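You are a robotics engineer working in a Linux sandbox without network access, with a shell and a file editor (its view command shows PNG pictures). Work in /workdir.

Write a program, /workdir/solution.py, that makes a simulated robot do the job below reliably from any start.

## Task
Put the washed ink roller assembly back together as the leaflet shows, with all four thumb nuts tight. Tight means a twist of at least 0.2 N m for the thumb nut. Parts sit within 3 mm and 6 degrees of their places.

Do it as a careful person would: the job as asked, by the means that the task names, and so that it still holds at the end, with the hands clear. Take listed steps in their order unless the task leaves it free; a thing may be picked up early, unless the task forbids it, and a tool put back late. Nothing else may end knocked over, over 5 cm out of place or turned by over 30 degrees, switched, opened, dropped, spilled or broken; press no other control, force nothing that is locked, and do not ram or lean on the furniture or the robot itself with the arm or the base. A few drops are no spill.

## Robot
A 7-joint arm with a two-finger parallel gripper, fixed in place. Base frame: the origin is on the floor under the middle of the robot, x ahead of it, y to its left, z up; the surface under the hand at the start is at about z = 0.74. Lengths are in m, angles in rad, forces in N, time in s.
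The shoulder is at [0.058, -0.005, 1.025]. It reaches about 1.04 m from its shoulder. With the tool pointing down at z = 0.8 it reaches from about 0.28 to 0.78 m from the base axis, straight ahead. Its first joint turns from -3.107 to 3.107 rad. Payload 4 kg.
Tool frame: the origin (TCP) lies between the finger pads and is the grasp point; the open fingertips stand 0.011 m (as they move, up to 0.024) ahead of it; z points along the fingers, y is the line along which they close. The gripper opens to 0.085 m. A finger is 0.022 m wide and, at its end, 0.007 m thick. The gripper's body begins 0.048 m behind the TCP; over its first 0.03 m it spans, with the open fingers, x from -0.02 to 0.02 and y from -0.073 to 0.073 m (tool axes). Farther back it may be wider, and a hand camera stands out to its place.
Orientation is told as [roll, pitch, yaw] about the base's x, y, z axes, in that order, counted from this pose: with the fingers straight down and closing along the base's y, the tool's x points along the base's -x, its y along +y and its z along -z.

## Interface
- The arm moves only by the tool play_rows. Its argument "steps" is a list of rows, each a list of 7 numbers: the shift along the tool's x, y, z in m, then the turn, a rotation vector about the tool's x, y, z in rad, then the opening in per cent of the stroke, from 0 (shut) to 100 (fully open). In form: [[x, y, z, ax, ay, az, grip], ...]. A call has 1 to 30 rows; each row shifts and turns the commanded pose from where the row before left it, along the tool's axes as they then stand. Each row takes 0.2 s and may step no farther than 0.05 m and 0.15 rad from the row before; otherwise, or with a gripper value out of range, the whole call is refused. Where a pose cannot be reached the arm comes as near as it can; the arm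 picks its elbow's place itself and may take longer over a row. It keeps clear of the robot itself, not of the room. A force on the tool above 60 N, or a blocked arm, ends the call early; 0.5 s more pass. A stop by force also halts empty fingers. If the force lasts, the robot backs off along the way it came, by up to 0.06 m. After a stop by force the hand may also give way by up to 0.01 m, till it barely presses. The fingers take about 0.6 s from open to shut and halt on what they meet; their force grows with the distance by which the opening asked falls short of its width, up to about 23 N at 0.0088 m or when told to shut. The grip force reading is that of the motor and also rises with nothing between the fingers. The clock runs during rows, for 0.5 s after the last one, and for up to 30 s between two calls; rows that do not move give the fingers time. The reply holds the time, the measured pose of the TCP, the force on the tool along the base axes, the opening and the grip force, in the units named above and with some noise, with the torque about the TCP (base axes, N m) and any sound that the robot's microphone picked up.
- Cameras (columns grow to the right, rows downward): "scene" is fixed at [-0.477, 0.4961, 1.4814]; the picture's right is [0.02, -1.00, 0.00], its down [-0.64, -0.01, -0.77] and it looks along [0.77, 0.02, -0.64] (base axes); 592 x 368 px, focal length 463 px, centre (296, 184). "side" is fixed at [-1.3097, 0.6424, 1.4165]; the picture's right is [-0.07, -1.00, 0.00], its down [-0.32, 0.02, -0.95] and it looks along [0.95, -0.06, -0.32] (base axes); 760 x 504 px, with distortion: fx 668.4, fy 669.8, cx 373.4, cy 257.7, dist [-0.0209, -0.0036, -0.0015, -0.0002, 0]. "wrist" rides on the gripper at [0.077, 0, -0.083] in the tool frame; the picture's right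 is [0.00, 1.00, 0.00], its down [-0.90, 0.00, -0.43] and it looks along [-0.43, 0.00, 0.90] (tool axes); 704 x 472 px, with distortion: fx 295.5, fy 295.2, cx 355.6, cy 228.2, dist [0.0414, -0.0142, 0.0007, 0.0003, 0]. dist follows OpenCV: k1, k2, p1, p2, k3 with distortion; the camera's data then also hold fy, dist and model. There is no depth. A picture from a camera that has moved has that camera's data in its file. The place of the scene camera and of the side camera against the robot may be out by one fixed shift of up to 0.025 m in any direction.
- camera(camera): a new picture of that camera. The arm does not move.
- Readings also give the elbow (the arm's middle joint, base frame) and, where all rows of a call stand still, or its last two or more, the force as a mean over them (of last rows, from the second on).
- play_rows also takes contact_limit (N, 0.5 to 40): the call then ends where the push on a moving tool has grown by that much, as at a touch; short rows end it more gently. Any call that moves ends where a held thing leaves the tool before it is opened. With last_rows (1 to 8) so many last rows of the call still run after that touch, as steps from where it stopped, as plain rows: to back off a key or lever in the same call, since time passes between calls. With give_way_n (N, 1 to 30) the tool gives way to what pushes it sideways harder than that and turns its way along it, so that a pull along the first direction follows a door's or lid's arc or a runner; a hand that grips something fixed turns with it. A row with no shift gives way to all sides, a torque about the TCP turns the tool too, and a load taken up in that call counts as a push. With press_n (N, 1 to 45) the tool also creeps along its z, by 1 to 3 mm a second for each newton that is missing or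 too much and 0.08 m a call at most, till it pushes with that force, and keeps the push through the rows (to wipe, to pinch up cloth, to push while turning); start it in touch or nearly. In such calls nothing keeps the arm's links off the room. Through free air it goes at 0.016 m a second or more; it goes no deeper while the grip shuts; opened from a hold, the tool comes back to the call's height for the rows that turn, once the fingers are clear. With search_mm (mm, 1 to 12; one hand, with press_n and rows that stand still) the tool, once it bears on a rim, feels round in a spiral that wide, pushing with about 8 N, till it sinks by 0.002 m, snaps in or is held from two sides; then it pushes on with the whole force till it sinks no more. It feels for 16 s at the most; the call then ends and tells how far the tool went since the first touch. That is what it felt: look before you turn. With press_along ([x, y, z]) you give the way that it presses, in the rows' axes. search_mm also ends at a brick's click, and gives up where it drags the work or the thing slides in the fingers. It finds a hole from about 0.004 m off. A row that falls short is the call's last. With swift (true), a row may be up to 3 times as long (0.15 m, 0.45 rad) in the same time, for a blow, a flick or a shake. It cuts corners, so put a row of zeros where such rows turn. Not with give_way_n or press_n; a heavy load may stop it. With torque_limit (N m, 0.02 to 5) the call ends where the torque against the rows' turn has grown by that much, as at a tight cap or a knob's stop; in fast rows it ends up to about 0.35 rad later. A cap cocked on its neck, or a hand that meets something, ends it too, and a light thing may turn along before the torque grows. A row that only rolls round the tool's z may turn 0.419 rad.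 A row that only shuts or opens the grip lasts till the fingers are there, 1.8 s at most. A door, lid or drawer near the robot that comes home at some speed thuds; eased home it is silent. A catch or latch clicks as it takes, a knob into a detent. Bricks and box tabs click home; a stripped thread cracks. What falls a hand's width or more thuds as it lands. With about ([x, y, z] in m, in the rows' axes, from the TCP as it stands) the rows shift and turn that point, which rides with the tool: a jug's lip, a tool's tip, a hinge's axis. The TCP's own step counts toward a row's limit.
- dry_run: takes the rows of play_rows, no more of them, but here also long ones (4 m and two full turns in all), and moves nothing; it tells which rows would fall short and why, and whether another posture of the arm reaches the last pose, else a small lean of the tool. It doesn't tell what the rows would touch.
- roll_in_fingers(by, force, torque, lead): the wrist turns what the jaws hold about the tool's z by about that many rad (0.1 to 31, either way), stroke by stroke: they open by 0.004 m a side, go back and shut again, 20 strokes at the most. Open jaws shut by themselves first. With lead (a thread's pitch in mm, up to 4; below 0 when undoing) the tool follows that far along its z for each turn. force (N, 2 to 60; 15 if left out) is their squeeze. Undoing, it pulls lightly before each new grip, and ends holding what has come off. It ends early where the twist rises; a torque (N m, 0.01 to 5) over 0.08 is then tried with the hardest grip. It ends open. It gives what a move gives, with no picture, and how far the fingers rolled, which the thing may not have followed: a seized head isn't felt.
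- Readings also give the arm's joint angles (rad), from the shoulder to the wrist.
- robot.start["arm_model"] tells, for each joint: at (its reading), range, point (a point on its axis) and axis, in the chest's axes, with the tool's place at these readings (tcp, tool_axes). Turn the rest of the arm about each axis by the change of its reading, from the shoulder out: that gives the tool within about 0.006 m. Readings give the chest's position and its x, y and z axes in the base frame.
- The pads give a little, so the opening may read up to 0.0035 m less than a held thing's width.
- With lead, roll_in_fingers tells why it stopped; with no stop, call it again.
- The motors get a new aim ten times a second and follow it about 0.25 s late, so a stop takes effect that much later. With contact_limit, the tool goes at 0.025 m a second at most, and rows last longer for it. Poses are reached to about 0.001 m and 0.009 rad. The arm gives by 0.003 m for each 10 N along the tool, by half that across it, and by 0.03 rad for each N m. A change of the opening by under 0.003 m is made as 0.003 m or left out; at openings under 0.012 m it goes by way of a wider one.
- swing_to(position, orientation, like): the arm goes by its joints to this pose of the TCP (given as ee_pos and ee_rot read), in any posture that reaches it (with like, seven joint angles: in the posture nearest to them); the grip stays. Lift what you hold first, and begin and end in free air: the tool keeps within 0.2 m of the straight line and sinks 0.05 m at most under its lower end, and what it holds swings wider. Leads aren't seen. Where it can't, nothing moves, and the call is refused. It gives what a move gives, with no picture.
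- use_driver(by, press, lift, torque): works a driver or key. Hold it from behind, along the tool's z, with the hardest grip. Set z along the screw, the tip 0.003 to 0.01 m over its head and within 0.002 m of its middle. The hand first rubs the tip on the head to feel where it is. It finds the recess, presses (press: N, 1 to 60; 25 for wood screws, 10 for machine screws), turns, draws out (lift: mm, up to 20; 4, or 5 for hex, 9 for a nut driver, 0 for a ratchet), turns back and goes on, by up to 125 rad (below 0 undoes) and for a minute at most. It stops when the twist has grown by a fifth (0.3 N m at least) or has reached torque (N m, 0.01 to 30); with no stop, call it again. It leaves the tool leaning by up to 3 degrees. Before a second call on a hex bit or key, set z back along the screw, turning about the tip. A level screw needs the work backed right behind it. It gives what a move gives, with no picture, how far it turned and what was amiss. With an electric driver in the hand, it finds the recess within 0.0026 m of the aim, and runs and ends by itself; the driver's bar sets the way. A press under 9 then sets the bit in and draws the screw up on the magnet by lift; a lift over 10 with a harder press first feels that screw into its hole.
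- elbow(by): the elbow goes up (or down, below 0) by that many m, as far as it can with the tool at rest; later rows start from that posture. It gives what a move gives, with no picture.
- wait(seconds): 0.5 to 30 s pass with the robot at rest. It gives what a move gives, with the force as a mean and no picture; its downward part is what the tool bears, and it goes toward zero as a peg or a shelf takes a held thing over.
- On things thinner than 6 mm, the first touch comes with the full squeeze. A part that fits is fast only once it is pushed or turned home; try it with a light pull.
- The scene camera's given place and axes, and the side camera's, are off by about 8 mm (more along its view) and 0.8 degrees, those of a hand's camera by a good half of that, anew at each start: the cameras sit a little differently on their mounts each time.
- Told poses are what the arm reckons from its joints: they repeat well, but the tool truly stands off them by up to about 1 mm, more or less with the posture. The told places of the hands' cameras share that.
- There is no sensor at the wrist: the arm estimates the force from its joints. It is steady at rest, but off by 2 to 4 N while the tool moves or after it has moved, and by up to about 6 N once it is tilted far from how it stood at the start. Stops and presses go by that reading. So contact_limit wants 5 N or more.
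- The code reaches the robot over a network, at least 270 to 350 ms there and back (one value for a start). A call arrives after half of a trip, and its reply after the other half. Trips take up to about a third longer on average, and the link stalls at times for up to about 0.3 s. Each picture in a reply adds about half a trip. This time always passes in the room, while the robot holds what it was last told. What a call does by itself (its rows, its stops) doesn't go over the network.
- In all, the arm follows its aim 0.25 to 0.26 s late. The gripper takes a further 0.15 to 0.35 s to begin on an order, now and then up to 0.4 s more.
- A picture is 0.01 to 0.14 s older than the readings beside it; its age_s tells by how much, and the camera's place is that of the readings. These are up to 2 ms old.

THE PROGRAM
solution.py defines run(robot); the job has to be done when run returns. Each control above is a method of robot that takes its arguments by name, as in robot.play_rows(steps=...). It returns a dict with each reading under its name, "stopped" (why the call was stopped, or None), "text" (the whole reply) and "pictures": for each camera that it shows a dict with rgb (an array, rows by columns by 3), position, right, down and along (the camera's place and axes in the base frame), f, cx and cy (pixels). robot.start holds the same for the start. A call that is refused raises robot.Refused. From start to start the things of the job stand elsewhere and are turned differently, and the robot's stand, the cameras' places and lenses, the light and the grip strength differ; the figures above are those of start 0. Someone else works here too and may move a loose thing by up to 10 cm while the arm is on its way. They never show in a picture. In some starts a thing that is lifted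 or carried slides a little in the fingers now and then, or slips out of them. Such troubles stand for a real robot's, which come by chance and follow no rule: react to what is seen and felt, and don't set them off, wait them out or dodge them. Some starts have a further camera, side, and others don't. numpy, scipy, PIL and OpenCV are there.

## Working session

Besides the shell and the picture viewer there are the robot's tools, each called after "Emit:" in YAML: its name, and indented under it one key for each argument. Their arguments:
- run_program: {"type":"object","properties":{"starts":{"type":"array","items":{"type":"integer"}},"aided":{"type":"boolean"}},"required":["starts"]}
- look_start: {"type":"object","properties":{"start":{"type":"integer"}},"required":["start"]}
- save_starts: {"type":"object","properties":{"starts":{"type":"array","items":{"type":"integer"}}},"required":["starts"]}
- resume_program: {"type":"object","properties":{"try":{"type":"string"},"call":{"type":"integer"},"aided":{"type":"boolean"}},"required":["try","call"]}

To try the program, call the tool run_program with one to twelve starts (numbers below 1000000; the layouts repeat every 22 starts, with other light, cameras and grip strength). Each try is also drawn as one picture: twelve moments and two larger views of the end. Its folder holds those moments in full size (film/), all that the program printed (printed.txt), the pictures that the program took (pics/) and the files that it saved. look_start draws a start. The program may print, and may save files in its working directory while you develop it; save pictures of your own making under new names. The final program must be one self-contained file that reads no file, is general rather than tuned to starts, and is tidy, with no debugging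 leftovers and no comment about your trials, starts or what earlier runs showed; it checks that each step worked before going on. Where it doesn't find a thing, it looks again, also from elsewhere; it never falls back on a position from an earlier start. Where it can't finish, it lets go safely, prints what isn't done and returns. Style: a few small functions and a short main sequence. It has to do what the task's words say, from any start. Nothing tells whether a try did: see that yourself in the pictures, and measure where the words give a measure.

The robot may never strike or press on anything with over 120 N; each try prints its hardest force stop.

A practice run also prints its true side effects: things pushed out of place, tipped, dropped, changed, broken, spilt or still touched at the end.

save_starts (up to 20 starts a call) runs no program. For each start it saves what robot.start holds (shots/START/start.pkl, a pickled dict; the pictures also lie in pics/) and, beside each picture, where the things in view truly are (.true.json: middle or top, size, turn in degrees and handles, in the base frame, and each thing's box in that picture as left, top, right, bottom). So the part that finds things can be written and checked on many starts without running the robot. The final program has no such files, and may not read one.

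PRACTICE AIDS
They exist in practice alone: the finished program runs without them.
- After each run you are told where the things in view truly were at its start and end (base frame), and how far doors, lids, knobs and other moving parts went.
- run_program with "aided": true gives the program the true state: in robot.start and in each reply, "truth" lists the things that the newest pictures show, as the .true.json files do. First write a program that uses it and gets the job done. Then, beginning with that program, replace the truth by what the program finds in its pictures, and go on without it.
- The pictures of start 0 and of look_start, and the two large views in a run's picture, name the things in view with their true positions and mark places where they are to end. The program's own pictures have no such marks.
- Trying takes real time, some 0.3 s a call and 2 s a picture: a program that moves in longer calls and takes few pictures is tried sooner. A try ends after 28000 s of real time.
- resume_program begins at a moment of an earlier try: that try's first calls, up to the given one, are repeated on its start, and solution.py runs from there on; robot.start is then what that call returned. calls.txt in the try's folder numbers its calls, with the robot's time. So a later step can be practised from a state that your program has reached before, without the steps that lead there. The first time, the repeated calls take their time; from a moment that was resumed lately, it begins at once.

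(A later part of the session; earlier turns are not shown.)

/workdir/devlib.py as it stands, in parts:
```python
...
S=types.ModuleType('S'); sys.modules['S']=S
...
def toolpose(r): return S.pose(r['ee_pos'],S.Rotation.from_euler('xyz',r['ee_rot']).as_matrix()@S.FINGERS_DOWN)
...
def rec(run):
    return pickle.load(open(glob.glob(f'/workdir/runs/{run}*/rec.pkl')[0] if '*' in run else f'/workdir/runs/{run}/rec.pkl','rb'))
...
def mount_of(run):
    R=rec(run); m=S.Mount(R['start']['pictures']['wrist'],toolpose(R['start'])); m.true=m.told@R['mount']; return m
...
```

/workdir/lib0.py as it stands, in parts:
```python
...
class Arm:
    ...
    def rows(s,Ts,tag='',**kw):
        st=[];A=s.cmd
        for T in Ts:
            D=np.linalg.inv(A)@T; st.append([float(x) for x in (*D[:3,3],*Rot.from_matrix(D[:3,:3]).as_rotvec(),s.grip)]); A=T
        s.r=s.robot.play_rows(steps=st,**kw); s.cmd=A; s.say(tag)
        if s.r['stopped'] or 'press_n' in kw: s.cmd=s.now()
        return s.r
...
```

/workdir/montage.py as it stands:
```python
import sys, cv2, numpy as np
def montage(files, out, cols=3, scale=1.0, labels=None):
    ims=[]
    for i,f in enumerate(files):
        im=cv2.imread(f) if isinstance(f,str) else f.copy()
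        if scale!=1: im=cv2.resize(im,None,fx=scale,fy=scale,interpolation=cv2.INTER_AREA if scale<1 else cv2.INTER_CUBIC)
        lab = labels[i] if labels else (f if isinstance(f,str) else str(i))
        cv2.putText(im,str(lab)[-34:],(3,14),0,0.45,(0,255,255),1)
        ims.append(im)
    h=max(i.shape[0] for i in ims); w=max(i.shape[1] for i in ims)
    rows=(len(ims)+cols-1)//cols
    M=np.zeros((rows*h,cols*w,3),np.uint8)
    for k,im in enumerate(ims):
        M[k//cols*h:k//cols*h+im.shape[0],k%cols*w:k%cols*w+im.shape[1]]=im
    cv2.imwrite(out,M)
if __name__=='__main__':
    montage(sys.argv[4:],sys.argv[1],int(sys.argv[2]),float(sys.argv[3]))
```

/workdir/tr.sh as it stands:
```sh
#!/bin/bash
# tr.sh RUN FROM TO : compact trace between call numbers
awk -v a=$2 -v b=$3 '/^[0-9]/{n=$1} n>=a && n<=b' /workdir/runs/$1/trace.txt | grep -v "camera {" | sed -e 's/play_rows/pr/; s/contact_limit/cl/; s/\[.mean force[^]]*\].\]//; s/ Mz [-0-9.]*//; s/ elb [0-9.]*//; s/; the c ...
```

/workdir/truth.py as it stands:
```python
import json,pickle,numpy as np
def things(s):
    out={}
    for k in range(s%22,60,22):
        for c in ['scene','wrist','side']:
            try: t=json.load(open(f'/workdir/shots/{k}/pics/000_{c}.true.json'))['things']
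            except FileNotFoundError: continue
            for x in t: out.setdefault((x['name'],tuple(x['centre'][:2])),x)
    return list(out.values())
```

Emit:
run_program:
  starts: [112,113,114,115,116,117,118,119,120,121,130,131]

```text
start 112: the program ran to its end; ended at 1587 s after 635 calls; force stops 0; side effects: none; picture: runs/024_start112/film.png
truly, at the start (base frame, m): roller frame middle [0.42, 0.506, 0.789], turned -137.0 degrees; drip pan middle [0.334, 0.336, 0.748], turned -105.0 degrees; bronze bearing middle [0.253, 0.52, 0.758], turned 134.0 degrees; bronze bearing middle [0.115, 0.599, 0.758], turned 90.0 degrees; nylon bearing middle [0.281, 0.449, 0.758], turned 101.0 degrees; nylon bearing middle [0.287, 0.708, 0.758], turned 118.0 degrees; bronze bearing middle [0.095, 0.545, 0.758], turned -32.0 degrees; bronze bearing middle [0.237, 0.386, 0.758], turned -115.0 degrees; rubber roller middle [0.548, 0.251, 0.769], turned -31.0 degrees; copper roller middle [0.586, 0.316, 0.769], turned -31.0 degrees; rubber roller middle [0.509, 0.187, 0.769], turned -31.0 degrees; keeper bar middle [0.263, 0.793, 0.745], turned 147.0 degrees; keeper bar middle [0.002, 0.757, 0.745], turned 112.0 degrees; thumb nut middle [0.173, 0.616, 0.747], turned -95.0 degrees; thumb nut middle [0.099, 0.659, 0.747], turned 166.0 degrees; thumb nut middle [0.544, 0.45, 0.747], turned 123.0 degrees
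truly, at the end (base frame, m): roller frame middle [0.42, 0.506, 0.789], turned -137.0 degrees; drip pan middle [0.42, 0.506, 0.762], turned -138.0 degrees; bronze bearing middle [0.387, 0.436, 0.799], turned -137.0 degrees; bronze bearing middle [0.493, 0.535, 0.799], turned -137.0 degrees; nylon bearing middle [0.368, 0.457, 0.799], turned -137.0 degrees; nylon bearing middle [0.473, 0.556, 0.799], turned -137.0 degrees; bronze bearing middle [0.453, 0.577, 0.799], turned 43.0 degrees; bronze bearing middle [0.348, 0.478, 0.799], turned 43.0 degrees; rubber roller middle [0.44, 0.485, 0.792], turned 43.0 degrees; copper roller middle [0.42, 0.506, 0.81], turned 43.0 degrees; rubber roller middle [0.401, 0.528, 0.792], turned 43.0 degrees; keeper bar middle [0.368, 0.457, 0.822], turned -137.0 degrees; keeper bar middle [0.472, 0.555, 0.822], turned -137.0 degrees; thumb nut middle [0.329, 0.498, 0.834], turned -142.0 degrees; thumb nut middle [0.511, 0.515, 0.834], turned 91.0 degrees; thumb nut middle [0.406, 0.416, 0.834], turned 48.0 degrees
the bronze bearing could not be gripped; trying again
things 19 clock 1587 cpu 70 rss 439

start 113: the program ran to its end; ended at 1622 s after 630 calls; force stops 0; side effects: none; picture: runs/024_start113/film.png
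truly, at the start (base frame, m): roller frame middle [0.582, 0.198, 0.789], turned 150.0 degrees; drip pan middle [0.512, 0.03, 0.748], turned -29.0 degrees; bronze bearing middle [0.22, 0.478, 0.758], turned -162.0 degrees; bronze bearing middle [0.308, 0.287, 0.758], turned -171.0 degrees; nylon bearing middle [0.418, 0.079, 0.758], turned 8.0 degrees; nylon bearing middle [0.444, 0.317, 0.758], turned -3.0 degrees; bronze bearing middle [0.383, 0.431, 0.758], turned 112.0 degrees; bronze bearing middle [0.346, 0.512, 0.758], turned -145.0 degrees; rubber roller middle [0.763, -0.02, 0.769], turned -39.0 degrees; copper roller middle [0.811, 0.038, 0.769], turned -39.0 degrees; rubber roller middle [0.716, -0.079, 0.769], turned -39.0 degrees; keeper bar middle [0.219, 0.341, 0.745], turned -86.0 degrees; keeper bar middle [0.47, 0.558, 0.745], turned -176.0 degrees; thumb nut middle [0.347, 0.393, 0.747], turned -9.0 degrees; thumb nut middle [0.399, 0.187, 0.747], turned 8.0 degrees; thumb nut middle [0.634, -0.109, 0.747], turned 164.0 degrees
truly, at the end (base frame, m): roller frame middle [0.582, 0.198, 0.789], turned 150.0 degrees; drip pan middle [0.582, 0.199, 0.762], turned -31.0 degrees; bronze bearing middle [0.659, 0.187, 0.799], turned 150.0 degrees; bronze bearing middle [0.505, 0.209, 0.799], turned 150.0 degrees; nylon bearing middle [0.644, 0.162, 0.799], turned 150.0 degrees; nylon bearing middle [0.52, 0.234, 0.799], turned -30.0 degrees; bronze bearing middle [0.535, 0.26, 0.799], turned 150.0 degrees; bronze bearing middle [0.631, 0.137, 0.799], turned 150.0 degrees; rubber roller middle [0.567, 0.174, 0.792], turned -30.0 degrees; copper roller middle [0.582, 0.198, 0.81], turned -30.0 degrees; rubber roller middle [0.597, 0.224, 0.792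], turned -30.0 degrees; keeper bar middle [0.644, 0.163, 0.822], turned -30.0 degrees; keeper bar middle [0.52, 0.234, 0.822], turned 149.0 degrees; thumb nut middle [0.548, 0.283, 0.834], turned -66.0 degrees; thumb nut middle [0.492, 0.186, 0.834], turned -46.0 degrees; thumb nut middle [0.617, 0.114, 0.834], turned 139.0 degrees
the nylon bearing could not be gripped; trying again
things 19 clock 1621 cpu 67 rss 436

start 114: the program ran to its end; ended at 1655 s after 643 calls; force stops 0; side effects: none; picture: runs/024_start114/film.png
truly, at the start (base frame, m): roller frame middle [0.439, 0.352, 0.789], turned -136.0 degrees; drip pan middle [0.326, 0.498, 0.748], turned -49.0 degrees; bronze bearing middle [0.287, 0.325, 0.758], turned 41.0 degrees; bronze bearing middle [0.186, 0.604, 0.758], turned 124.0 degrees; nylon bearing middle [0.275, 0.442, 0.758], turned -175.0 degrees; nylon bearing middle [0.409, 0.716, 0.758], turned -114.0 degrees; bronze bearing middle [0.204, 0.65, 0.758], turned 84.0 degrees; bronze bearing middle [0.529, 0.497, 0.758], turned 77.0 degrees; rubber roller middle [0.592, 0.2, 0.769], turned -63.0 degrees; copper roller middle [0.659, 0.234, 0.769], turned -63.0 degrees; rubber roller middle [0.525, 0.166, 0.769], turned -63.0 degrees; keeper bar middle [0.19, 0.502, 0.745], turned -111.0 degrees; keeper bar middle [0.423, 0.573, 0.745], turned -143.0 degrees; thumb nut middle [0.279, 0.666, 0.747], turned -94.0 degrees; thumb nut middle [0.098, 0.61, 0.747], turned 95.0 degrees; thumb nut middle [0.726, 0.076, 0.747], turned 61.0 degrees
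truly, at the end (base frame, m): roller frame middle [0.439, 0.352, 0.789], turned -136.0 degrees; drip pan middle [0.439, 0.353, 0.762], turned -135.0 degrees; bronze bearing middle [0.407, 0.281, 0.799], turned -136.0 degrees; bronze bearing middle [0.511, 0.381, 0.799], turned 44.0 degrees; nylon bearing middle [0.387, 0.302, 0.799], turned 44.0 degrees; nylon bearing middle [0.491, 0.402, 0.799], turned 44.0 degrees; bronze bearing middle [0.471, 0.423, 0.799], turned -136.0 degrees; bronze bearing middle [0.367, 0.323, 0.799], turned -136.0 degrees; rubber roller middle [0.419, 0.373, 0.792], turned 44.0 degrees; copper roller middle [0.439, 0.352, 0.81], turned 44.0 degrees; rubber roller middle [0.459, 0.331, 0.792], turned 44.0 degrees; keeper bar middle [0.491, 0.401, 0.822], turned 43.0 degrees; keeper bar middle [0.387, 0.302, 0.822], turned 44.0 degrees; thumb nut middle [0.426, 0.262, 0.834], turned -153.0 degrees; thumb nut middle [0.452, 0.443, 0.834], turned -1.0 degrees; thumb nut middle [0.53, 0.362, 0.834], turned 66.0 degrees
things 19 clock 1655 cpu 73 rss 446

start 115: the program ran to its end; ended at 1629 s after 637 calls; force stops 0; side effects: none; picture: runs/024_start115/film.png
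truly, at the start (base frame, m): roller frame middle [0.373, 0.384, 0.789], turned -48.0 degrees; drip pan middle [0.212, 0.328, 0.748], turned 117.0 degrees; bronze bearing middle [0.157, 0.555, 0.758], turned 69.0 degrees; bronze bearing middle [0.198, 0.467, 0.758], turned -111.0 degrees; nylon bearing middle [0.055, 0.567, 0.758], turned 122.0 degrees; nylon bearing middle [0.114, 0.482, 0.758], turned -45.0 degrees; bronze bearing middle [0.311, 0.53, 0.758], turned -23.0 degrees; bronze bearing middle [0.216, 0.547, 0.758], turned -139.0 degrees; rubber roller middle [0.488, 0.182, 0.769], turned -51.0 degrees; copper roller middle [0.547, 0.229, 0.769], turned -51.0 degrees; rubber roller middle [0.43, 0.135, 0.769], turned -51.0 degrees; keeper bar middle [0.188, 0.73, 0.745], turned -39.0 degrees; keeper bar middle [0.321, 0.745, 0.745], turned 172.0 degrees; thumb nut middle [0.089, 0.52, 0.747], turned 162.0 degrees; thumb nut middle [0.151, 0.808, 0.747], turned -92.0 degrees; thumb nut middle [0.582, 0.328, 0.747], turned -155.0 degrees
truly, at the end (base frame, m): roller frame middle [0.372, 0.384, 0.789], turned -48.0 degrees; drip pan middle [0.373, 0.384, 0.762], turned 134.0 degrees; bronze bearing middle [0.302, 0.419, 0.799], turned -48.0 degrees; bronze bearing middle [0.399, 0.312, 0.799], turned 132.0 degrees; nylon bearing middle [0.324, 0.438, 0.799], turned 132.0 degrees; nylon bearing middle [0.421, 0.331, 0.799], turned -48.0 degrees; bronze bearing middle [0.442, 0.351, 0.799], turned -48.0 degrees; bronze bearing middle [0.345, 0.457, 0.799], turned 132.0 degrees; rubber roller middle [0.393, 0.405, 0.792], turned 132.0 degrees; copper roller middle [0.373, 0.385, 0.81], turned 132.0 degrees; rubber roller middle [0.351, 0.365, 0.792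], turned 132.0 degrees; keeper bar middle [0.421, 0.332, 0.822], turned -48.0 degrees; keeper bar middle [0.325, 0.438, 0.822], turned 132.0 degrees; thumb nut middle [0.379, 0.293, 0.834], turned 94.0 degrees; thumb nut middle [0.283, 0.4, 0.834], turned -157.0 degrees; thumb nut middle [0.462, 0.369, 0.834], turned -164.0 degrees
the keeper bar could not be gripped; trying again
things 19 clock 1629 cpu 70 rss 438

start 116: the program ran to its end; ended at 1773 s after 660 calls; force stops 0; side effects: none; picture: runs/024_start116/film.png
truly, at the start (base frame, m): roller frame middle [0.598, 0.019, 0.789], turned -170.0 degrees; drip pan middle [0.411, 0.044, 0.748], turned -43.0 degrees; bronze bearing middle [0.562, 0.202, 0.758], turned 160.0 degrees; bronze bearing middle [0.44, 0.142, 0.758], turned 115.0 degrees; nylon bearing middle [0.64, 0.25, 0.758], turned 29.0 degrees; nylon bearing middle [0.827, 0.271, 0.758], turned 79.0 degrees; bronze bearing middle [0.456, 0.285, 0.758], turned 97.0 degrees; bronze bearing middle [0.602, 0.393, 0.758], turned 42.0 degrees; rubber roller middle [0.491, -0.245, 0.769], turned -90.0 degrees; copper roller middle [0.566, -0.245, 0.769], turned -90.0 degrees; rubber roller middle [0.416, -0.245, 0.769], turned -90.0 degrees; keeper bar middle [0.555, 0.329, 0.745], turned -79.0 degrees; keeper bar middle [0.454, 0.522, 0.745], turned 78.0 degrees; thumb nut middle [0.684, 0.444, 0.747], turned -91.0 degrees; thumb nut middle [0.483, 0.43, 0.747], turned -79.0 degrees; thumb nut middle [0.561, -0.388, 0.747], turned 127.0 degrees
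truly, at the end (base frame, m): roller frame middle [0.598, 0.019, 0.789], turned -170.0 degrees; drip pan middle [0.598, 0.019, 0.762], turned 11.0 degrees; bronze bearing middle [0.531, -0.022, 0.799], turned 10.0 degrees; bronze bearing middle [0.521, 0.035, 0.799], turned 10.0 degrees; nylon bearing middle [0.527, 0.006, 0.799], turned 10.0 degrees; nylon bearing middle [0.669, 0.031, 0.799], turned 10.0 degrees; bronze bearing middle [0.674, 0.003, 0.799], turned 10.0 degrees; bronze bearing middle [0.664, 0.06, 0.799], turned 10.0 degrees; rubber roller middle [0.603, -0.01, 0.792], turned 10.0 degrees; copper roller middle [0.597, 0.019, 0.81], turned 10.0 degrees; rubber roller middle [0.593, 0.047, 0.792], turned 10.0 degrees; keeper bar middle [0.526, 0.006, 0.822], turned -170.0 degrees; keeper bar middle [0.668, 0.03, 0.822], turned 9.0 degrees; thumb nut middle [0.659, 0.086, 0.834], turned -139.0 degrees; thumb nut middle [0.678, -0.024, 0.834], turned -139.0 degrees; thumb nut middle [0.517, 0.061, 0.834], turned 129.0 degrees
the thumb nut slipped out of the fingers; trying again
things 19 clock 1773 cpu 129 rss 448

start 117: the program ran to its end; ended at 2077 s after 663 calls; force stops 0; side effects: none; picture: runs/024_start117/film.png
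truly, at the start (base frame, m): roller frame middle [0.449, 0.452, 0.789], turned -44.0 degrees; drip pan middle [0.377, 0.299, 0.748], turned -163.0 degrees; bronze bearing middle [0.156, 0.581, 0.758], turned -72.0 degrees; bronze bearing middle [0.265, 0.447, 0.758], turned -90.0 degrees; nylon bearing middle [0.442, 0.611, 0.758], turned -111.0 degrees; nylon bearing middle [0.213, 0.618, 0.758], turned 61.0 degrees; bronze bearing middle [0.262, 0.568, 0.758], turned -28.0 degrees; bronze bearing middle [0.233, 0.484, 0.758], turned 111.0 degrees; rubber roller middle [0.561, 0.223, 0.769], turned -24.0 degrees; copper roller middle [0.592, 0.292, 0.769], turned -24.0 degrees; rubber roller middle [0.531, 0.155, 0.769], turned -24.0 degrees; keeper bar middle [0.044, 0.732, 0.745], turned -134.0 degrees; keeper bar middle [0.259, 0.775, 0.745], turned 122.0 degrees; thumb nut middle [0.328, 0.59, 0.747], turned 114.0 degrees; thumb nut middle [0.141, 0.518, 0.747], turned -20.0 degrees; thumb nut middle [0.647, 0.049, 0.747], turned 78.0 degrees
truly, at the end (base frame, m): roller frame middle [0.449, 0.452, 0.789], turned -44.0 degrees; drip pan middle [0.449, 0.451, 0.762], turned -44.0 degrees; bronze bearing middle [0.156, 0.581, 0.758], turned -72.0 degrees; bronze bearing middle [0.373, 0.288, 0.758], turned -60.0 degrees; nylon bearing middle [0.442, 0.611, 0.758], turned -111.0 degrees; nylon bearing middle [0.213, 0.618, 0.758], turned 61.0 degrees; bronze bearing middle [0.262, 0.568, 0.758], turned -28.0 degrees; bronze bearing middle [0.233, 0.484, 0.758], turned 111.0 degrees; rubber roller middle [0.561, 0.223, 0.769], turned -24.0 degrees; copper roller middle [0.592, 0.292, 0.769], turned -24.0 degrees; rubber roller middle [0.531, 0.155,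 0.769], turned -24.0 degrees; keeper bar middle [0.044, 0.732, 0.745], turned -134.0 degrees; keeper bar middle [0.259, 0.775, 0.745], turned 122.0 degrees; thumb nut middle [0.328, 0.59, 0.747], turned 114.0 degrees; thumb nut middle [0.141, 0.518, 0.747], turned -20.0 degrees; thumb nut middle [0.647, 0.049, 0.747], turned 78.0 degrees
the bronze bearing did not go in; trying again
the bronze bearing did not go in; trying again
the bronze bearing did not go in; trying again
the bronze bearing did not go in; trying again
the bronze bearing did not go in; trying again
the bronze bearing did not go in; trying again
the bronze bearing did not go in; trying again
the bronze bearing did not go in; trying again
the bronze bearing did not go in; trying again
the bronze bearing did not go in; trying again
Stopped, as the bronze bearing could not be fitted. Not fitted: bronze bearing, bronze bearing, bronze bearing, bronze bearing, nylon bearing, nylon bearing, rubber roller, rubber roller, copper roller, keeper bar, keeper bar, thumb nut, thumb nut, thumb nut, thumb nut.
things 18 clock 2077 cpu 192 rss 429

start 118: the program ran to its end; ended at 1572 s after 607 calls; force stops 0; side effects: none; picture: runs/024_start118/film.png
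truly, at the start (base frame, m): roller frame middle [0.42, 0.36, 0.789], turned -48.0 degrees; drip pan middle [0.229, 0.287, 0.748], turned 138.0 degrees; bronze bearing middle [0.303, 0.472, 0.758], turned -56.0 degrees; bronze bearing middle [0.025, 0.583, 0.758], turned 129.0 degrees; nylon bearing middle [0.133, 0.37, 0.758], turned -75.0 degrees; nylon bearing middle [-0.043, 0.572, 0.758], turned -51.0 degrees; bronze bearing middle [0.092, 0.541, 0.758], turned -1.0 degrees; bronze bearing middle [0.041, 0.518, 0.758], turned -122.0 degrees; rubber roller middle [0.522, 0.11, 0.769], turned -28.0 degrees; copper roller middle [0.557, 0.176, 0.769], turned -28.0 degrees; rubber roller middle [0.486, 0.044, 0.769], turned -28.0 degrees; keeper bar middle [0.206, 0.586, 0.745], turned -30.0 degrees; keeper bar middle [0.297, 0.737, 0.745], turned 6.0 degrees; thumb nut middle [0.254, 0.45, 0.747], turned -146.0 degrees; thumb nut middle [0.208, 0.399, 0.747], turned -159.0 degrees; thumb nut middle [0.629, -0.094, 0.747], turned -14.0 degrees
truly, at the end (base frame, m): roller frame middle [0.42, 0.36, 0.789], turned -48.0 degrees; drip pan middle [0.421, 0.36, 0.762], turned 132.0 degrees; bronze bearing middle [0.49, 0.327, 0.799], turned -48.0 degrees; bronze bearing middle [0.35, 0.394, 0.799], turned 132.0 degrees; nylon bearing middle [0.469, 0.307, 0.799], turned -48.0 degrees; nylon bearing middle [0.372, 0.414, 0.799], turned -48.0 degrees; bronze bearing middle [0.448, 0.288, 0.799], turned -48.0 degrees; bronze bearing middle [0.394, 0.433, 0.799], turned 132.0 degrees; rubber roller middle [0.442, 0.38, 0.792], turned 132.0 degrees; copper roller middle [0.421, 0.361, 0.81], turned 132.0 degrees; rubber roller middle [0.399, 0.342, 0.792], turned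 132.0 degrees; keeper bar middle [0.469, 0.308, 0.822], turned -48.0 degrees; keeper bar middle [0.372, 0.414, 0.822], turned -48.0 degrees; thumb nut middle [0.51, 0.345, 0.834], turned 167.0 degrees; thumb nut middle [0.427, 0.269, 0.834], turned 141.0 degrees; thumb nut middle [0.331, 0.376, 0.834], turned 15.0 degrees
things 19 clock 1572 cpu 59 rss 446

start 119: the program ran to its end; ended at 1642 s after 634 calls; force stops 0; side effects: none; picture: runs/024_start119/film.png
truly, at the start (base frame, m): roller frame middle [0.558, 0.121, 0.789], turned -83.0 degrees; drip pan middle [0.369, 0.054, 0.748], turned 67.0 degrees; bronze bearing middle [0.491, 0.364, 0.758], turned 0.0 degrees; bronze bearing middle [0.462, 0.558, 0.758], turned 77.0 degrees; nylon bearing middle [0.422, 0.304, 0.758], turned -23.0 degrees; nylon bearing middle [0.428, 0.361, 0.758], turned -176.0 degrees; bronze bearing middle [0.557, 0.555, 0.758], turned -48.0 degrees; bronze bearing middle [0.353, 0.392, 0.758], turned -95.0 degrees; rubber roller middle [0.51, -0.121, 0.769], turned -85.0 degrees; copper roller middle [0.585, -0.115, 0.769], turned -85.0 degrees; rubber roller middle [0.436, -0.127, 0.769], turned -85.0 degrees; keeper bar middle [0.618, 0.365, 0.745], turned 6.0 degrees; keeper bar middle [0.608, 0.469, 0.745], turned -94.0 degrees; thumb nut middle [0.434, 0.2, 0.747], turned 129.0 degrees; thumb nut middle [0.37, 0.301, 0.747], turned 170.0 degrees; thumb nut middle [0.703, -0.273, 0.747], turned -55.0 degrees
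truly, at the end (base frame, m): roller frame middle [0.557, 0.121, 0.789], turned -83.0 degrees; drip pan middle [0.558, 0.122, 0.762], turned 97.0 degrees; bronze bearing middle [0.595, 0.053, 0.799], turned -83.0 degrees; bronze bearing middle [0.52, 0.189, 0.799], turned 97.0 degrees; nylon bearing middle [0.566, 0.05, 0.799], turned -83.0 degrees; nylon bearing middle [0.549, 0.193, 0.799], turned 97.0 degrees; bronze bearing middle [0.577, 0.196, 0.799], turned -83.0 degrees; bronze bearing middle [0.537, 0.046, 0.799], turned -83.0 degrees; rubber roller middle [0.586, 0.125, 0.792], turned 97.0 degrees; copper roller middle [0.558, 0.122, 0.81], turned 97.0 degrees; rubber roller middle [0.528, 0.118, 0.792], turned 97.0 degrees; keeper bar middle [0.567, 0.05, 0.822], turned -83.0 degrees; keeper bar middle [0.55, 0.193, 0.822], turned -83.0 degrees; thumb nut middle [0.622, 0.057, 0.834], turned 61.0 degrees; thumb nut middle [0.511, 0.043, 0.834], turned 98.0 degrees; thumb nut middle [0.493, 0.186, 0.834], turned -36.0 degrees
the thumb nut slipped out of the fingers; trying again
things 19 clock 1642 cpu 65 rss 428

start 120: the program ran to its end; ended at 2327 s after 874 calls; force stops 0; side effects: none; picture: runs/024_start120/film.png
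truly, at the start (base frame, m): roller frame middle [0.547, 0.063, 0.789], turned 174.0 degrees; drip pan middle [0.382, 0.117, 0.748], turned 104.0 degrees; bronze bearing middle [0.601, 0.295, 0.758], turned -88.0 degrees; bronze bearing middle [0.649, 0.351, 0.758], turned 53.0 degrees; nylon bearing middle [0.526, 0.236, 0.758], turned -40.0 degrees; nylon bearing middle [0.431, 0.299, 0.758], turned 5.0 degrees; bronze bearing middle [0.582, 0.381, 0.758], turned -51.0 degrees; bronze bearing middle [0.413, 0.371, 0.758], turned -111.0 degrees; rubber roller middle [0.529, -0.138, 0.769], turned -83.0 degrees; copper roller middle [0.604, -0.129, 0.769], turned -83.0 degrees; rubber roller middle [0.455, -0.146, 0.769], turned -83.0 degrees; keeper bar middle [0.763, 0.393, 0.745], turned 90.0 degrees; keeper bar middle [0.413, 0.504, 0.745], turned 110.0 degrees; thumb nut middle [0.374, 0.299, 0.747], turned -79.0 degrees; thumb nut middle [0.48, 0.361, 0.747], turned 34.0 degrees; thumb nut middle [0.368, -0.167, 0.747], turned -89.0 degrees
truly, at the end (base frame, m): roller frame middle [0.547, 0.063, 0.789], turned 174.0 degrees; drip pan middle [0.548, 0.063, 0.762], turned 172.0 degrees; bronze bearing middle [0.622, 0.084, 0.799], turned -6.0 degrees; bronze bearing middle [0.473, 0.042, 0.799], turned 173.0 degrees; nylon bearing middle [0.619, 0.055, 0.799], turned 174.0 degrees; nylon bearing middle [0.475, 0.07, 0.799], turned -6.0 degrees; bronze bearing middle [0.479, 0.1, 0.799], turned -6.0 degrees; bronze bearing middle [0.615, 0.026, 0.799], turned -7.0 degrees; rubber roller middle [0.544, 0.033, 0.792], turned -7.0 degrees; copper roller middle [0.547, 0.063, 0.81], turned -6.0 degrees; rubber roller middle [0.55, 0.092, 0.792], turned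 -6.0 degrees; keeper bar middle [0.476, 0.071, 0.822], turned 174.0 degrees; keeper bar middle [0.62, 0.054, 0.822], turned 174.0 degrees; thumb nut middle [0.482, 0.126, 0.834], turned -117.0 degrees; thumb nut middle [0.613, -0.001, 0.834], turned -35.0 degrees; thumb nut middle [0.469, 0.015, 0.834], turned -102.0 degrees
the drip pan slipped out of the fingers; trying again
the bronze bearing slipped out of the fingers; trying again
the bronze bearing slipped out of the fingers; trying again
the nylon bearing slipped out of the fingers; trying again
things 19 clock 2326 cpu 161 rss 442

start 121: the program ran to its end; ended at 1983 s after 750 calls; force stops 0; side effects: none; picture: runs/024_start121/film.png
truly, at the start (base frame, m): roller frame middle [0.458, 0.555, 0.789], turned -53.0 degrees; drip pan middle [0.346, 0.439, 0.748], turned -6.0 degrees; bronze bearing middle [0.387, 0.336, 0.758], turned 150.0 degrees; bronze bearing middle [0.319, 0.673, 0.758], turned -168.0 degrees; nylon bearing middle [0.513, 0.386, 0.758], turned -148.0 degrees; nylon bearing middle [0.271, 0.815, 0.758], turned 30.0 degrees; bronze bearing middle [0.184, 0.68, 0.758], turned 39.0 degrees; bronze bearing middle [0.294, 0.59, 0.758], turned -114.0 degrees; rubber roller middle [0.656, 0.26, 0.769], turned -55.0 degrees; copper roller middle [0.717, 0.303, 0.769], turned -55.0 degrees; rubber roller middle [0.594, 0.217, 0.769], turned -55.0 degrees; keeper bar middle [0.365, 0.741, 0.745], turned 78.0 degrees; keeper bar middle [0.226, 0.531, 0.745], turned 40.0 degrees; thumb nut middle [0.244, 0.622, 0.747], turned -108.0 degrees; thumb nut middle [0.11, 0.678, 0.747], turned 2.0 degrees; thumb nut middle [0.67, 0.071, 0.747], turned 28.0 degrees
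truly, at the end (base frame, m): roller frame middle [0.458, 0.555, 0.789], turned -53.0 degrees; drip pan middle [0.458, 0.554, 0.762], turned 127.0 degrees; bronze bearing middle [0.438, 0.63, 0.799], turned 127.0 degrees; bronze bearing middle [0.477, 0.48, 0.799], turned 127.0 degrees; nylon bearing middle [0.501, 0.497, 0.799], turned 127.0 degrees; nylon bearing middle [0.415, 0.613, 0.799], turned -53.0 degrees; bronze bearing middle [0.391, 0.595, 0.799], turned -53.0 degrees; bronze bearing middle [0.524, 0.515, 0.799], turned 127.0 degrees; rubber roller middle [0.481, 0.573, 0.792], turned 127.0 degrees; copper roller middle [0.457, 0.555, 0.81], turned 127.0 degrees; rubber roller middle [0.433, 0.539, 0.792], turned 127.0 degrees; keeper bar middle [0.501, 0.498, 0.822], turned 127.0 degrees; keeper bar middle [0.414, 0.612, 0.822], turned -53.0 degrees; thumb nut middle [0.456, 0.464, 0.834], turned 177.0 degrees; thumb nut middle [0.46, 0.646, 0.834], turned -39.0 degrees; thumb nut middle [0.37, 0.579, 0.834], turned 42.0 degrees
the keeper bar could not be gripped; trying again
the keeper bar could not be gripped; trying again
the keeper bar could not be gripped; trying again
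the keeper bar slipped out of the fingers; trying again
things 19 clock 1983 cpu 105 rss 448

start 130: the program ran to its end; ended at 1638 s after 639 calls; force stops 0; side effects: none; picture: runs/024_start130/film.png
truly, at the start (base frame, m): roller frame middle [0.434, 0.571, 0.789], turned 133.0 degrees; drip pan middle [0.366, 0.387, 0.748], turned 66.0 degrees; bronze bearing middle [0.291, 0.53, 0.758], turned -45.0 degrees; bronze bearing middle [0.068, 0.721, 0.758], turned -155.0 degrees; nylon bearing middle [0.596, 0.518, 0.758], turned 48.0 degrees; nylon bearing middle [0.284, 0.446, 0.758], turned -25.0 degrees; bronze bearing middle [0.221, 0.533, 0.758], turned -45.0 degrees; bronze bearing middle [0.305, 0.636, 0.758], turned 36.0 degrees; rubber roller middle [0.566, 0.348, 0.769], turned -45.0 degrees; copper roller middle [0.619, 0.401, 0.769], turned -45.0 degrees; rubber roller middle [0.513, 0.295, 0.769], turned -45.0 degrees; keeper bar middle [0.307, 0.776, 0.745], turned 172.0 degrees; keeper bar middle [0.116, 0.674, 0.745], turned -66.0 degrees; thumb nut middle [0.176, 0.621, 0.747], turned -90.0 degrees; thumb nut middle [0.266, 0.666, 0.747], turned -166.0 degrees; thumb nut middle [0.455, 0.241, 0.747], turned 79.0 degrees
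truly, at the end (base frame, m): roller frame middle [0.434, 0.57, 0.789], turned 133.0 degrees; drip pan middle [0.433, 0.571, 0.762], turned 134.0 degrees; bronze bearing middle [0.461, 0.498, 0.799], turned -47.0 degrees; bronze bearing middle [0.363, 0.604, 0.799], turned 133.0 degrees; nylon bearing middle [0.483, 0.517, 0.799], turned 133.0 degrees; nylon bearing middle [0.385, 0.623, 0.799], turned -47.0 degrees; bronze bearing middle [0.407, 0.643, 0.799], turned -47.0 degrees; bronze bearing middle [0.504, 0.537, 0.799], turned -47.0 degrees; rubber roller middle [0.455, 0.589, 0.792], turned 133.0 degrees; copper roller middle [0.436, 0.568, 0.81], turned 133.0 degrees; rubber roller middle [0.412, 0.551, 0.792], turned 133.0 degrees; keeper bar middle [0.482, 0.517, 0.822], turned 132.0 degrees; keeper bar middle [0.385, 0.625, 0.822], turned -47.0 degrees; thumb nut middle [0.441, 0.479, 0.834], turned -173.0 degrees; thumb nut middle [0.524, 0.555, 0.834], turned 113.0 degrees; thumb nut middle [0.426, 0.661, 0.834], turned 84.0 degrees
the copper roller is not where it was; trying again
things 19 clock 1638 cpu 65 rss 447

start 131: the program ran to its end; ended at 2025 s after 764 calls; force stops 0; side effects: none; picture: runs/024_start131/film.png
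truly, at the start (base frame, m): roller frame middle [0.463, 0.394, 0.789], turned -38.0 degrees; drip pan middle [0.295, 0.338, 0.748], turned -52.0 degrees; bronze bearing middle [0.375, 0.246, 0.758], turned 11.0 degrees; bronze bearing middle [0.098, 0.634, 0.758], turned 5.0 degrees; nylon bearing middle [0.3, 0.555, 0.758], turned 116.0 degrees; nylon bearing middle [0.395, 0.578, 0.758], turned 158.0 degrees; bronze bearing middle [0.571, 0.474, 0.758], turned -50.0 degrees; bronze bearing middle [0.468, 0.599, 0.758], turned -118.0 degrees; rubber roller middle [0.639, 0.2, 0.769], turned -53.0 degrees; copper roller middle [0.699, 0.245, 0.769], turned -53.0 degrees; rubber roller middle [0.579, 0.155, 0.769], turned -53.0 degrees; keeper bar middle [0.366, 0.698, 0.745], turned 115.0 degrees; keeper bar middle [0.197, 0.487, 0.745], turned -124.0 degrees; thumb nut middle [0.257, 0.779, 0.747], turned -32.0 degrees; thumb nut middle [0.135, 0.584, 0.747], turned -155.0 degrees; thumb nut middle [0.723, 0.082, 0.747], turned 54.0 degrees
truly, at the end (base frame, m): roller frame middle [0.463, 0.394, 0.789], turned -38.0 degrees; drip pan middle [0.464, 0.394, 0.762], turned 143.0 degrees; bronze bearing middle [0.425, 0.461, 0.799], turned -38.0 degrees; bronze bearing middle [0.538, 0.372, 0.799], turned -38.0 degrees; nylon bearing middle [0.52, 0.35, 0.799], turned 142.0 degrees; nylon bearing middle [0.406, 0.439, 0.799], turned 142.0 degrees; bronze bearing middle [0.389, 0.416, 0.799], turned -38.0 degrees; bronze bearing middle [0.502, 0.327, 0.799], turned 142.0 degrees; rubber roller middle [0.445, 0.372, 0.792], turned -38.0 degrees; copper roller middle [0.463, 0.394, 0.81], turned -38.0 degrees; rubber roller middle [0.481, 0.418, 0.792],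 turned -38.0 degrees; keeper bar middle [0.52, 0.35, 0.822], turned 142.0 degrees; keeper bar middle [0.407, 0.438, 0.822], turned 142.0 degrees; thumb nut middle [0.554, 0.394, 0.834], turned -98.0 degrees; thumb nut middle [0.372, 0.394, 0.834], turned 150.0 degrees; thumb nut middle [0.441, 0.483, 0.834], turned 37.0 degrees
the bronze bearing could not be gripped; trying again
the bronze bearing slipped out of the fingers; trying again
the bronze bearing slipped out of the fingers; trying again
the thumb nut slipped out of the fingers; trying again
things 19 clock 2024 cpu 171 rss 418
```

```bash
cd /workdir; grep -E "# cal|# find " runs/024_start117/trace.txt | cut -c1-260 | head -24; awk '/^[0-9]/{n=$1} /== fit_part|== insert/{print n": "$0}' runs/024_start117/trace.txt | head -5
```

```text
   # cal (0.4491 0.4555 0.7400 y135.9) d(-0.4 3.1 -11.0)mm (0.3 -0.0 0.1)deg match 0.00
   # find leaflet [('(0.5393 0.5717 0.7400 y45.9)', 'tilt 0', 0.57)] cpu 1.0
   # cal (0.4517 0.4510 0.7396 y135.5) d(-1.7 8.8 -8.7)mm (0.5 -0.2 0.5)deg match 0.65
   # cal (0.4518 0.4507 0.7396 y135.5) d(-2.1 8.7 -8.5)mm (0.5 -0.2 0.5)deg match 0.69
   # cal (0.4518 0.4510 0.7396 y135.5) d(-1.7 8.7 -8.7)mm (0.5 -0.2 0.5)deg match 0.63
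   # cal (0.4518 0.4510 0.7396 y135.5) d(-1.7 8.5 -8.6)mm (0.5 -0.2 0.5)deg match 0.63
   # cal (0.4517 0.4510 0.7396 y135.5) d(-1.7 8.6 -8.6)mm (0.5 -0.2 0.5)deg match 0.63
   # find leaflet [('(0.5428 0.5665 0.7396 y45.5)', 'tilt 0', 0.58)] cpu 2.0
   # find rack [('(0.5638 0.2230 0.7396 y-23.9)', 'tilt 0', 0.59)] cpu 5.0
   # find rubber roller [('(0.5634 0.2225 0.7686 y-23.8)', 'tilt 0', 0.65), ('(0.5329 0.1541 0.7686 y-23.7)', 'tilt 0', 0.63)] cpu 2.2
   # find copper roller [('(0.5941 0.2910 0.7686 y-23.8)', 'tilt 0', 0.61)] cpu 2.1
   # find drip pan [('(0.3794 0.2988 0.7396 y16.6)', 'tilt 0', 0.59)] cpu 4.6
   # find keeper bar [('(0.2629 0.7744 0.7396 y31.5)', 'tilt 0', 0.81), ('(0.0480 0.7320 0.7396 y-44.0)', 'tilt 0', 0.79)] cpu 3.9
   # find bronze bearing [('(0.2682 0.4461 0.7396 y89.8)', 'tilt 0', 0.59), ('(0.2656 0.5671 0.7396 y-27.2)', 'tilt 0', 0.57), ('(0.2356 0.4834 0.7396 y111.1)', 'tilt 0', 0.57), ('(0.1592 0.5810 0.7396 y107.6)', 'tilt 0', 0.53)] cpu 4.8
   # find nylon bearing [('(0.4447 0.6103 0.7396 y68.4)', 'tilt 0', 0.59), ('(0.2167 0.6169 0.7396 y61.1)', 'tilt 0', 0.53)] cpu 5.9
   # find thumb nut [('(0.6493 0.0488 0.7396 y-45.0)', 'tilt 0', 0.75), ('(0.3309 0.5892 0.7396 y-45.1)', 'tilt 0', 0.75), ('(0.1444 0.5182 0.7396 y-44.9)', 'tilt 0', 0.68), ('(0.8825 0.2338 0.7396 y-45.1)', 'tilt 0', 0.62)] cpu 2.7
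27:    # == fit_part drip pan 
32:    # == insert 
40:    # == fit_part bronze bearing 
45:    # == insert 
109:    # == insert 
```

```bash
cd /workdir; ./tr.sh 024_start117 44 92 200
```

```text
44 pr 1  t130 [0.2683 0.4452 0.7799] F [-0.9, -0.7, 1.0] op 18.7 q3,7 0.45 -0.74  
45 pr 4  t132 [0.268  0.4458 0.8097] F [-0.8, -0.9, -2.4] op 18.7 q3,7 0.48 -0.77  
   # == insert 
46 pr 13  t135 [0.5226 0.4205 0.8916] F [0.1, -2.0, -1.9] op 18.7 q3,7 0.33 0.20  
   # held bronze bearing shift (-7.2 -0.1 1.9) turn 0.7 match 0.68 
   # frame (0.4513 0.4510 0.7396 y135.6) d(0.2 0.1 -0.0)mm (0.0 0.0 0.0)deg match 0.66 
48 pr 25 {'cl': 7} t140 [0.5293 0.4266 0.8569] F [-0.4, -1.0, 0.6] op 18.7 q3,7 0.31 0.21 stopped in row 9: the force on the tool changed by as much as was asked; the commanded pose now lies on the ro
   # feel short 38.2 d(-0.1 0.7 -38.2)mm (-0.0 -0.0 -0.4)deg
   # frame (0.4512 0.4513 0.7396 y135.5) d(0.3 -0.2 -0.0)mm (0.0 -0.0 -0.1)deg match 0.65 
50 pr 3 {'press_n': 10, 'press_along': [0.01299963383642743, -8.673617379884035e-19, 0.9999155011900351], 'search_mm': 3} t158 [0.5307 0.4303 0.8569] F [-4.1, 0.1, 7.0] op 18.7 q3,7 0.29 0.18  ['mean 
51 pr 3  t159 [0.5315 0.4272 0.8886] F [-0.8, -0.8, -1.8] op 18.7 q3,7 0.29 0.18  
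52 pr 16  t164 [0.4014 0.5007 0.9619] F [2.0, -0.7, -2.2] op 18.7 q3,7 -0.05 1.37  
54 pr 13  t168 [0.497  0.5025 0.9617] F [-1.1, -1.7, -1.1] op 18.7 q3,7 0.21 0.06  
56 pr 13  t172 [0.5068 0.4103 0.9634] F [0.4, -0.5, -1.2] op 18.7 q3,7 0.52 -1.18  
58 pr 12  t177 [0.5284 0.4268 0.8927] F [-1.1, -1.9, -0.4] op 18.7 q3,7 0.20 0.14  
   # held bronze bearing shift (0.0 -0.0 0.0) turn 0.0 match 0.68 
   # frame (0.4515 0.4512 0.7396 y135.5) d(0.2 0.1 -0.0)mm (0.0 0.0 0.0)deg match 0.65 
60 pr 25 {'cl': 7} t182 [0.5292 0.4266 0.8572] F [-0.6, -2.0, 1.7] op 18.7 q3,7 0.19 0.14 stopped in row 9: the force on the tool changed by as much as was asked; the commanded pose now lies on the ro
   # feel short 38.5 d(-0.3 0.5 -38.5)mm (-0.1 0.2 0.0)deg
   # frame (0.4515 0.4511 0.7396 y135.5) d(-0.0 0.0 -0.0)mm (0.0 0.0 -0.0)deg match 0.64 
62 pr 3 {'press_n': 10, 'press_along': [0.009999833334166664, -0.00199989866756693, 0.9999480005173312], 'search_mm': 3} t200 [0.526  0.4287 0.8568] F [-1.1, -2.3, 7.8] op 18.7 q3,7 0.17 0.12  ['mean 
63 pr 3  t201 [0.5251 0.4282 0.8877] F [-1.3, -0.1, -2.6] op 18.7 q3,7 0.17 0.13  
64 pr 16  t205 [0.4033 0.5006 0.9625] F [-0.4, -0.7, -2.1] op 18.7 q3,7 -0.19 1.31  
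66 pr 13  t209 [0.4972 0.5033 0.963 ] F [-2.3, -0.3, -2.5] op 18.7 q3,7 0.09 0.03  
68 pr 13  t213 [0.5061 0.4105 0.9632] F [0.7, -0.7, -1.5] op 18.7 q3,7 0.40 -1.22  
70 pr 12  t218 [0.5289 0.4261 0.8928] F [-1.4, -2.3, -1.5] op 18.7 q3,7 0.09 0.09  
   # held bronze bearing shift (-0.0 0.0 -0.0) turn 0.0 match 0.67 
   # frame (0.4513 0.4512 0.7396 y135.5) d(0.3 0.2 -0.0)mm (0.0 0.0 -0.1)deg match 0.66 
72 pr 25 {'cl': 7} t223 [0.5275 0.4275 0.857 ] F [-1.5, -0.9, -0.1] op 18.7 q3,7 0.08 0.10 stopped in row 10: the force on the tool changed by as much as was asked; the commanded pose now lies on the 
   # feel short 38.3 d(-0.7 -1.1 -38.3)mm (0.4 0.2 -0.1)deg
   # frame (0.4515 0.4512 0.7396 y135.5) d(-0.2 -0.1 -0.0)mm (0.0 0.0 0.0)deg match 0.63 
74 pr 3 {'press_n': 10, 'press_along': [0.009999833334166663, 0.006999592839248352, 0.9999255017416917], 'search_mm': 3} t241 [0.5278 0.4316 0.8567] F [-3.2, -1.1, 5.2] op 18.7 q3,7 0.07 0.08  ['mean 
75 pr 3  t242 [0.5285 0.4292 0.8889] F [-0.4, 0.8, -2.7] op 18.7 q3,7 0.07 0.08  
76 pr 16  t247 [0.4028 0.4997 0.9632] F [0.4, -2.5, -1.3] op 18.7 q3,7 -0.28 1.27  
78 pr 13  t251 [0.4972 0.5042 0.9626] F [-2.6, -0.8, -0.9] op 18.7 q3,7 0.00 0.01  
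80 pr 13  t255 [0.5062 0.4094 0.9628] F [-0.7, -0.7, -1.2] op 18.7 q3,7 0.31 -1.26  
   # !! Trouble in insert the bronze bearing did not go in
   # == set_down
82 pr 14  t261 [0.3761 0.29   0.8109] F [-0.7, -0.7, -0.7] op 18.7 q3,7 0.00 -0.21  
   # held bronze bearing shift (0.0 -0.0 0.0) turn 0.0 match 0.69 
84 pr 6 {'cl': 7} t264 [0.3746 0.2881 0.7801] F [-0.8, -1.0, -0.3] op 18.7 q3,7 -0.00 -0.20  
   # feel short 0.4 d(-1.0 -0.1 -0.3)mm (-0.0 0.2 -0.3)deg
85 pr 1  t265 [0.3746 0.2881 0.78  ] F [-0.8, -1.2, -0.5] op 29.1 q3,7 -0.01 -0.20  
86 pr 5  t267 [0.3752 0.2881 0.8448] F [-1.1, -0.7, -2.7] op 29.1 q3,7 -0.01 -0.20  
87 pr 3  t269 [0.3752 0.2883 0.8758] F [-1.4, 0.5, -2.2] op 29.1 q3,7 -0.01 -0.20  
   # == find_near bronze bearing 
88 pr 20  t274 [0.3257 0.2934 0.9083] F [-0.5, 0.3, -1.4] op 85.3 q3,7 -0.66 1.76  
90 pr 12  t277 [0.3711 0.3272 0.9076] F [-3.8, -1.8, -1.7] op 85.3 q3,7 -0.24 0.56  
92 pr 13  t282 [0.4114 0.2845 0.9091] F [-0.9, -0.5, -0.5] op 85.3 q3,7 0.13 -0.61  
```

```bash
cd /workdir; cat > t40.py <<'EOF'
from devlib import *
for run in sys.argv[1:]:
    R=rec(run); last=R['start']; rows=[]
    p=R['start']['pictures']['wrist']; T=toolpose(last); rows.append((T,np.array(p['position']),p.get('age_s')))
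    for name,kw,r in R['calls']:
        if isinstance(r,str): continue
        if 'ee_pos' in r: last=r
        if name=='camera': p=r['pictures']['wrist']; rows.append((toolpose(last),np.array(p['position']),p.get('age_s')))
    A=np.vstack([np.c_[T[:3,:3],np.eye(3)] for T,_,_ in rows]); b=np.concatenate([p-T[:3,3] for T,p,_ in rows])
    x=np.linalg.lstsq(np.r_[A,[[0,0,0,0,0,.01]]],np.r_[b,0],rcond=None)[0]
    m=mount_of(run)
    print(run,len(rows),'tool-frame',((x[:3]-S.CAMERA_PLACE)*1e3).round(1),'base',(x[3:]*1e3).round(1),'res %.2f'%((A@x-b).std()*1e3),'shift',(m.shift[:3,3]*1e3).round(1),'mount',(R['mount'][:3,3]*1e3).round(1))
EOF
python t40.py $(ls runs | grep -E "^02[04]_")
```

```text
020_start100 271 tool-frame [-0.1  0.  -0.1] base [-1.4 -0.7  0.6] res 0.41 shift [ 1.2  0.6 -1. ] mount [4.4 0.2 3.2]
020_start101 91 tool-frame [-0.1  0.  -0.5] base [1.3 0.5 0. ] res 0.35 shift [-1.4 -0.6 -0.7] mount [-4.2  1.1  3.1]
020_start102 90 tool-frame [-0.1 -0.  -0.1] base [-1.5  1.2  0.6] res 0.33 shift [ 1.4 -1.5 -0.9] mount [-0.3  4.8  7.1]
020_start103 138 tool-frame [-0.1 -0.1  0.1] base [-1.8  0.5  0.9] res 0.33 shift [ 1.7 -0.4 -0.9] mount [ 0.4 -0.3 -5.1]
020_start104 109 tool-frame [-0.2 -0.   0.1] base [0.3 1.7 0.8] res 0.36 shift [-0.5 -1.4 -1. ] mount [-6.   0.5 -3.1]
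020_start105 81 tool-frame [-0.2  0.   0.2] base [-0.9 -0.9  0.8] res 0.28 shift [ 0.7  1.  -0.8] mount [-1.1 -4.9 -6.9]
020_start106 90 tool-frame [-0.2  0.  -0. ] base [-0.1  1.4  0.5] res 0.33 shift [-0.2 -1.3 -0.7] mount [3.4 0.8 6.6]
020_start107 185 tool-frame [-0.2 -0.   0. ] base [-1.4  0.8  0.7] res 0.37 shift [ 1.5 -0.6 -0.9] mount [ 2.1 -0.   7.2]
020_start108 88 tool-frame [-0.2 -0.  -0.3] base [-1.7 -0.1  0.4] res 0.41 shift [ 1.5  0.1 -1. ] mount [ 1.2 -0.8  2.8]
020_start109 119 tool-frame [-0.2  0.   0.1] base [-0.8 -1.1  0.6] res 0.41 shift [ 0.5  1.2 -0.5] mount [-2.2  4.7 -7.9]
020_start110 91 tool-frame [-0.1 -0.  -0.3] base [ 0.6 -1.4  0.3] res 0.39 shift [-0.6  1.3 -0.6] mount [ 6.1  1.9 -6.5]
020_start111 81 tool-frame [-0.1 -0.   1.2] base [-0.7 -1.1  1.7] res 0.32 shift [ 0.6  1.1 -0.7] mount [3.3 1.  8. ]
024_start112 90 tool-frame [-0.2 -0.1 -0.1] base [-0.7 -1.1  0.5] res 0.34 shift [ 0.4  1.  -0.7] mount [-1.   0.9 -1.3]
024_start113 90 tool-frame [-0.1 -0.  -0. ] base [0.7 1.2 0.5] res 0.32 shift [-1.1 -1.5 -0.7] mount [-1.8  2.6 -1.3]
024_start114 91 tool-frame [-0.1 -0.  -0.1] base [-1.4 -0.4  0.3] res 0.34 shift [ 1.4  0.3 -0.6] mount [-3.   4.6 17.3]
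024_start115 90 tool-frame [-0.1 -0.   0.2] base [ 0.3 -1.3  0.7] res 0.29 shift [-0.5  1.5 -0.5] mount [-1.  -1.5 -1.5]
024_start116 100 tool-frame [-0.2  0.   0.3] base [-0.8 -1.8  1.1] res 0.29 shift [ 0.7  1.8 -1.1] mount [ 1.5 -2.4 -6.2]
024_start117 259 tool-frame [ 2.9 -0.   5.9] base [ 1.3 -1.3  5.3] res 0.34 shift [1.7 1.3 0.6] mount [-1.7  8.6 -8.6]
024_start118 81 tool-frame [-0.1 -0.   0.7] base [1.3 0.1 1.2] res 0.33 shift [-1.2 -0.2 -0.7] mount [-2.7 -2.2 -4.9]
024_start119 90 tool-frame [-0.2 -0.1 -0.2] base [0.8 1.3 0.4] res 0.37 shift [-0.9 -1.4 -0.6] mount [-7.4 -1.6 -2.6]
024_start120 168 tool-frame [-0.2  0.   0.1] base [-1.7 -0.3  0.8] res 0.36 shift [ 1.2  0.1 -0.8] mount [-2.2  2.8  2.3]
024_start121 130 tool-frame [-0.1 -0.1 -0.2] base [1.1 1.5 0.6] res 0.38 shift [-1.3 -1.6 -0.5] mount [ 1.6 -0.2  3.7]
024_start130 89 tool-frame [-1.4  0.   2.7] base [0.2 1.6 0.8] res 0.37 shift [-1.5 -1.6  1.8] mount [  0.3   0.3 -11.7]
024_start131 137 tool-frame [-0.1 -0.   0.3] base [-1.4  0.3  0.9] res 0.34 shift [ 1.2 -0.4 -0.7] mount [-4.2  1.7  0.6]
```

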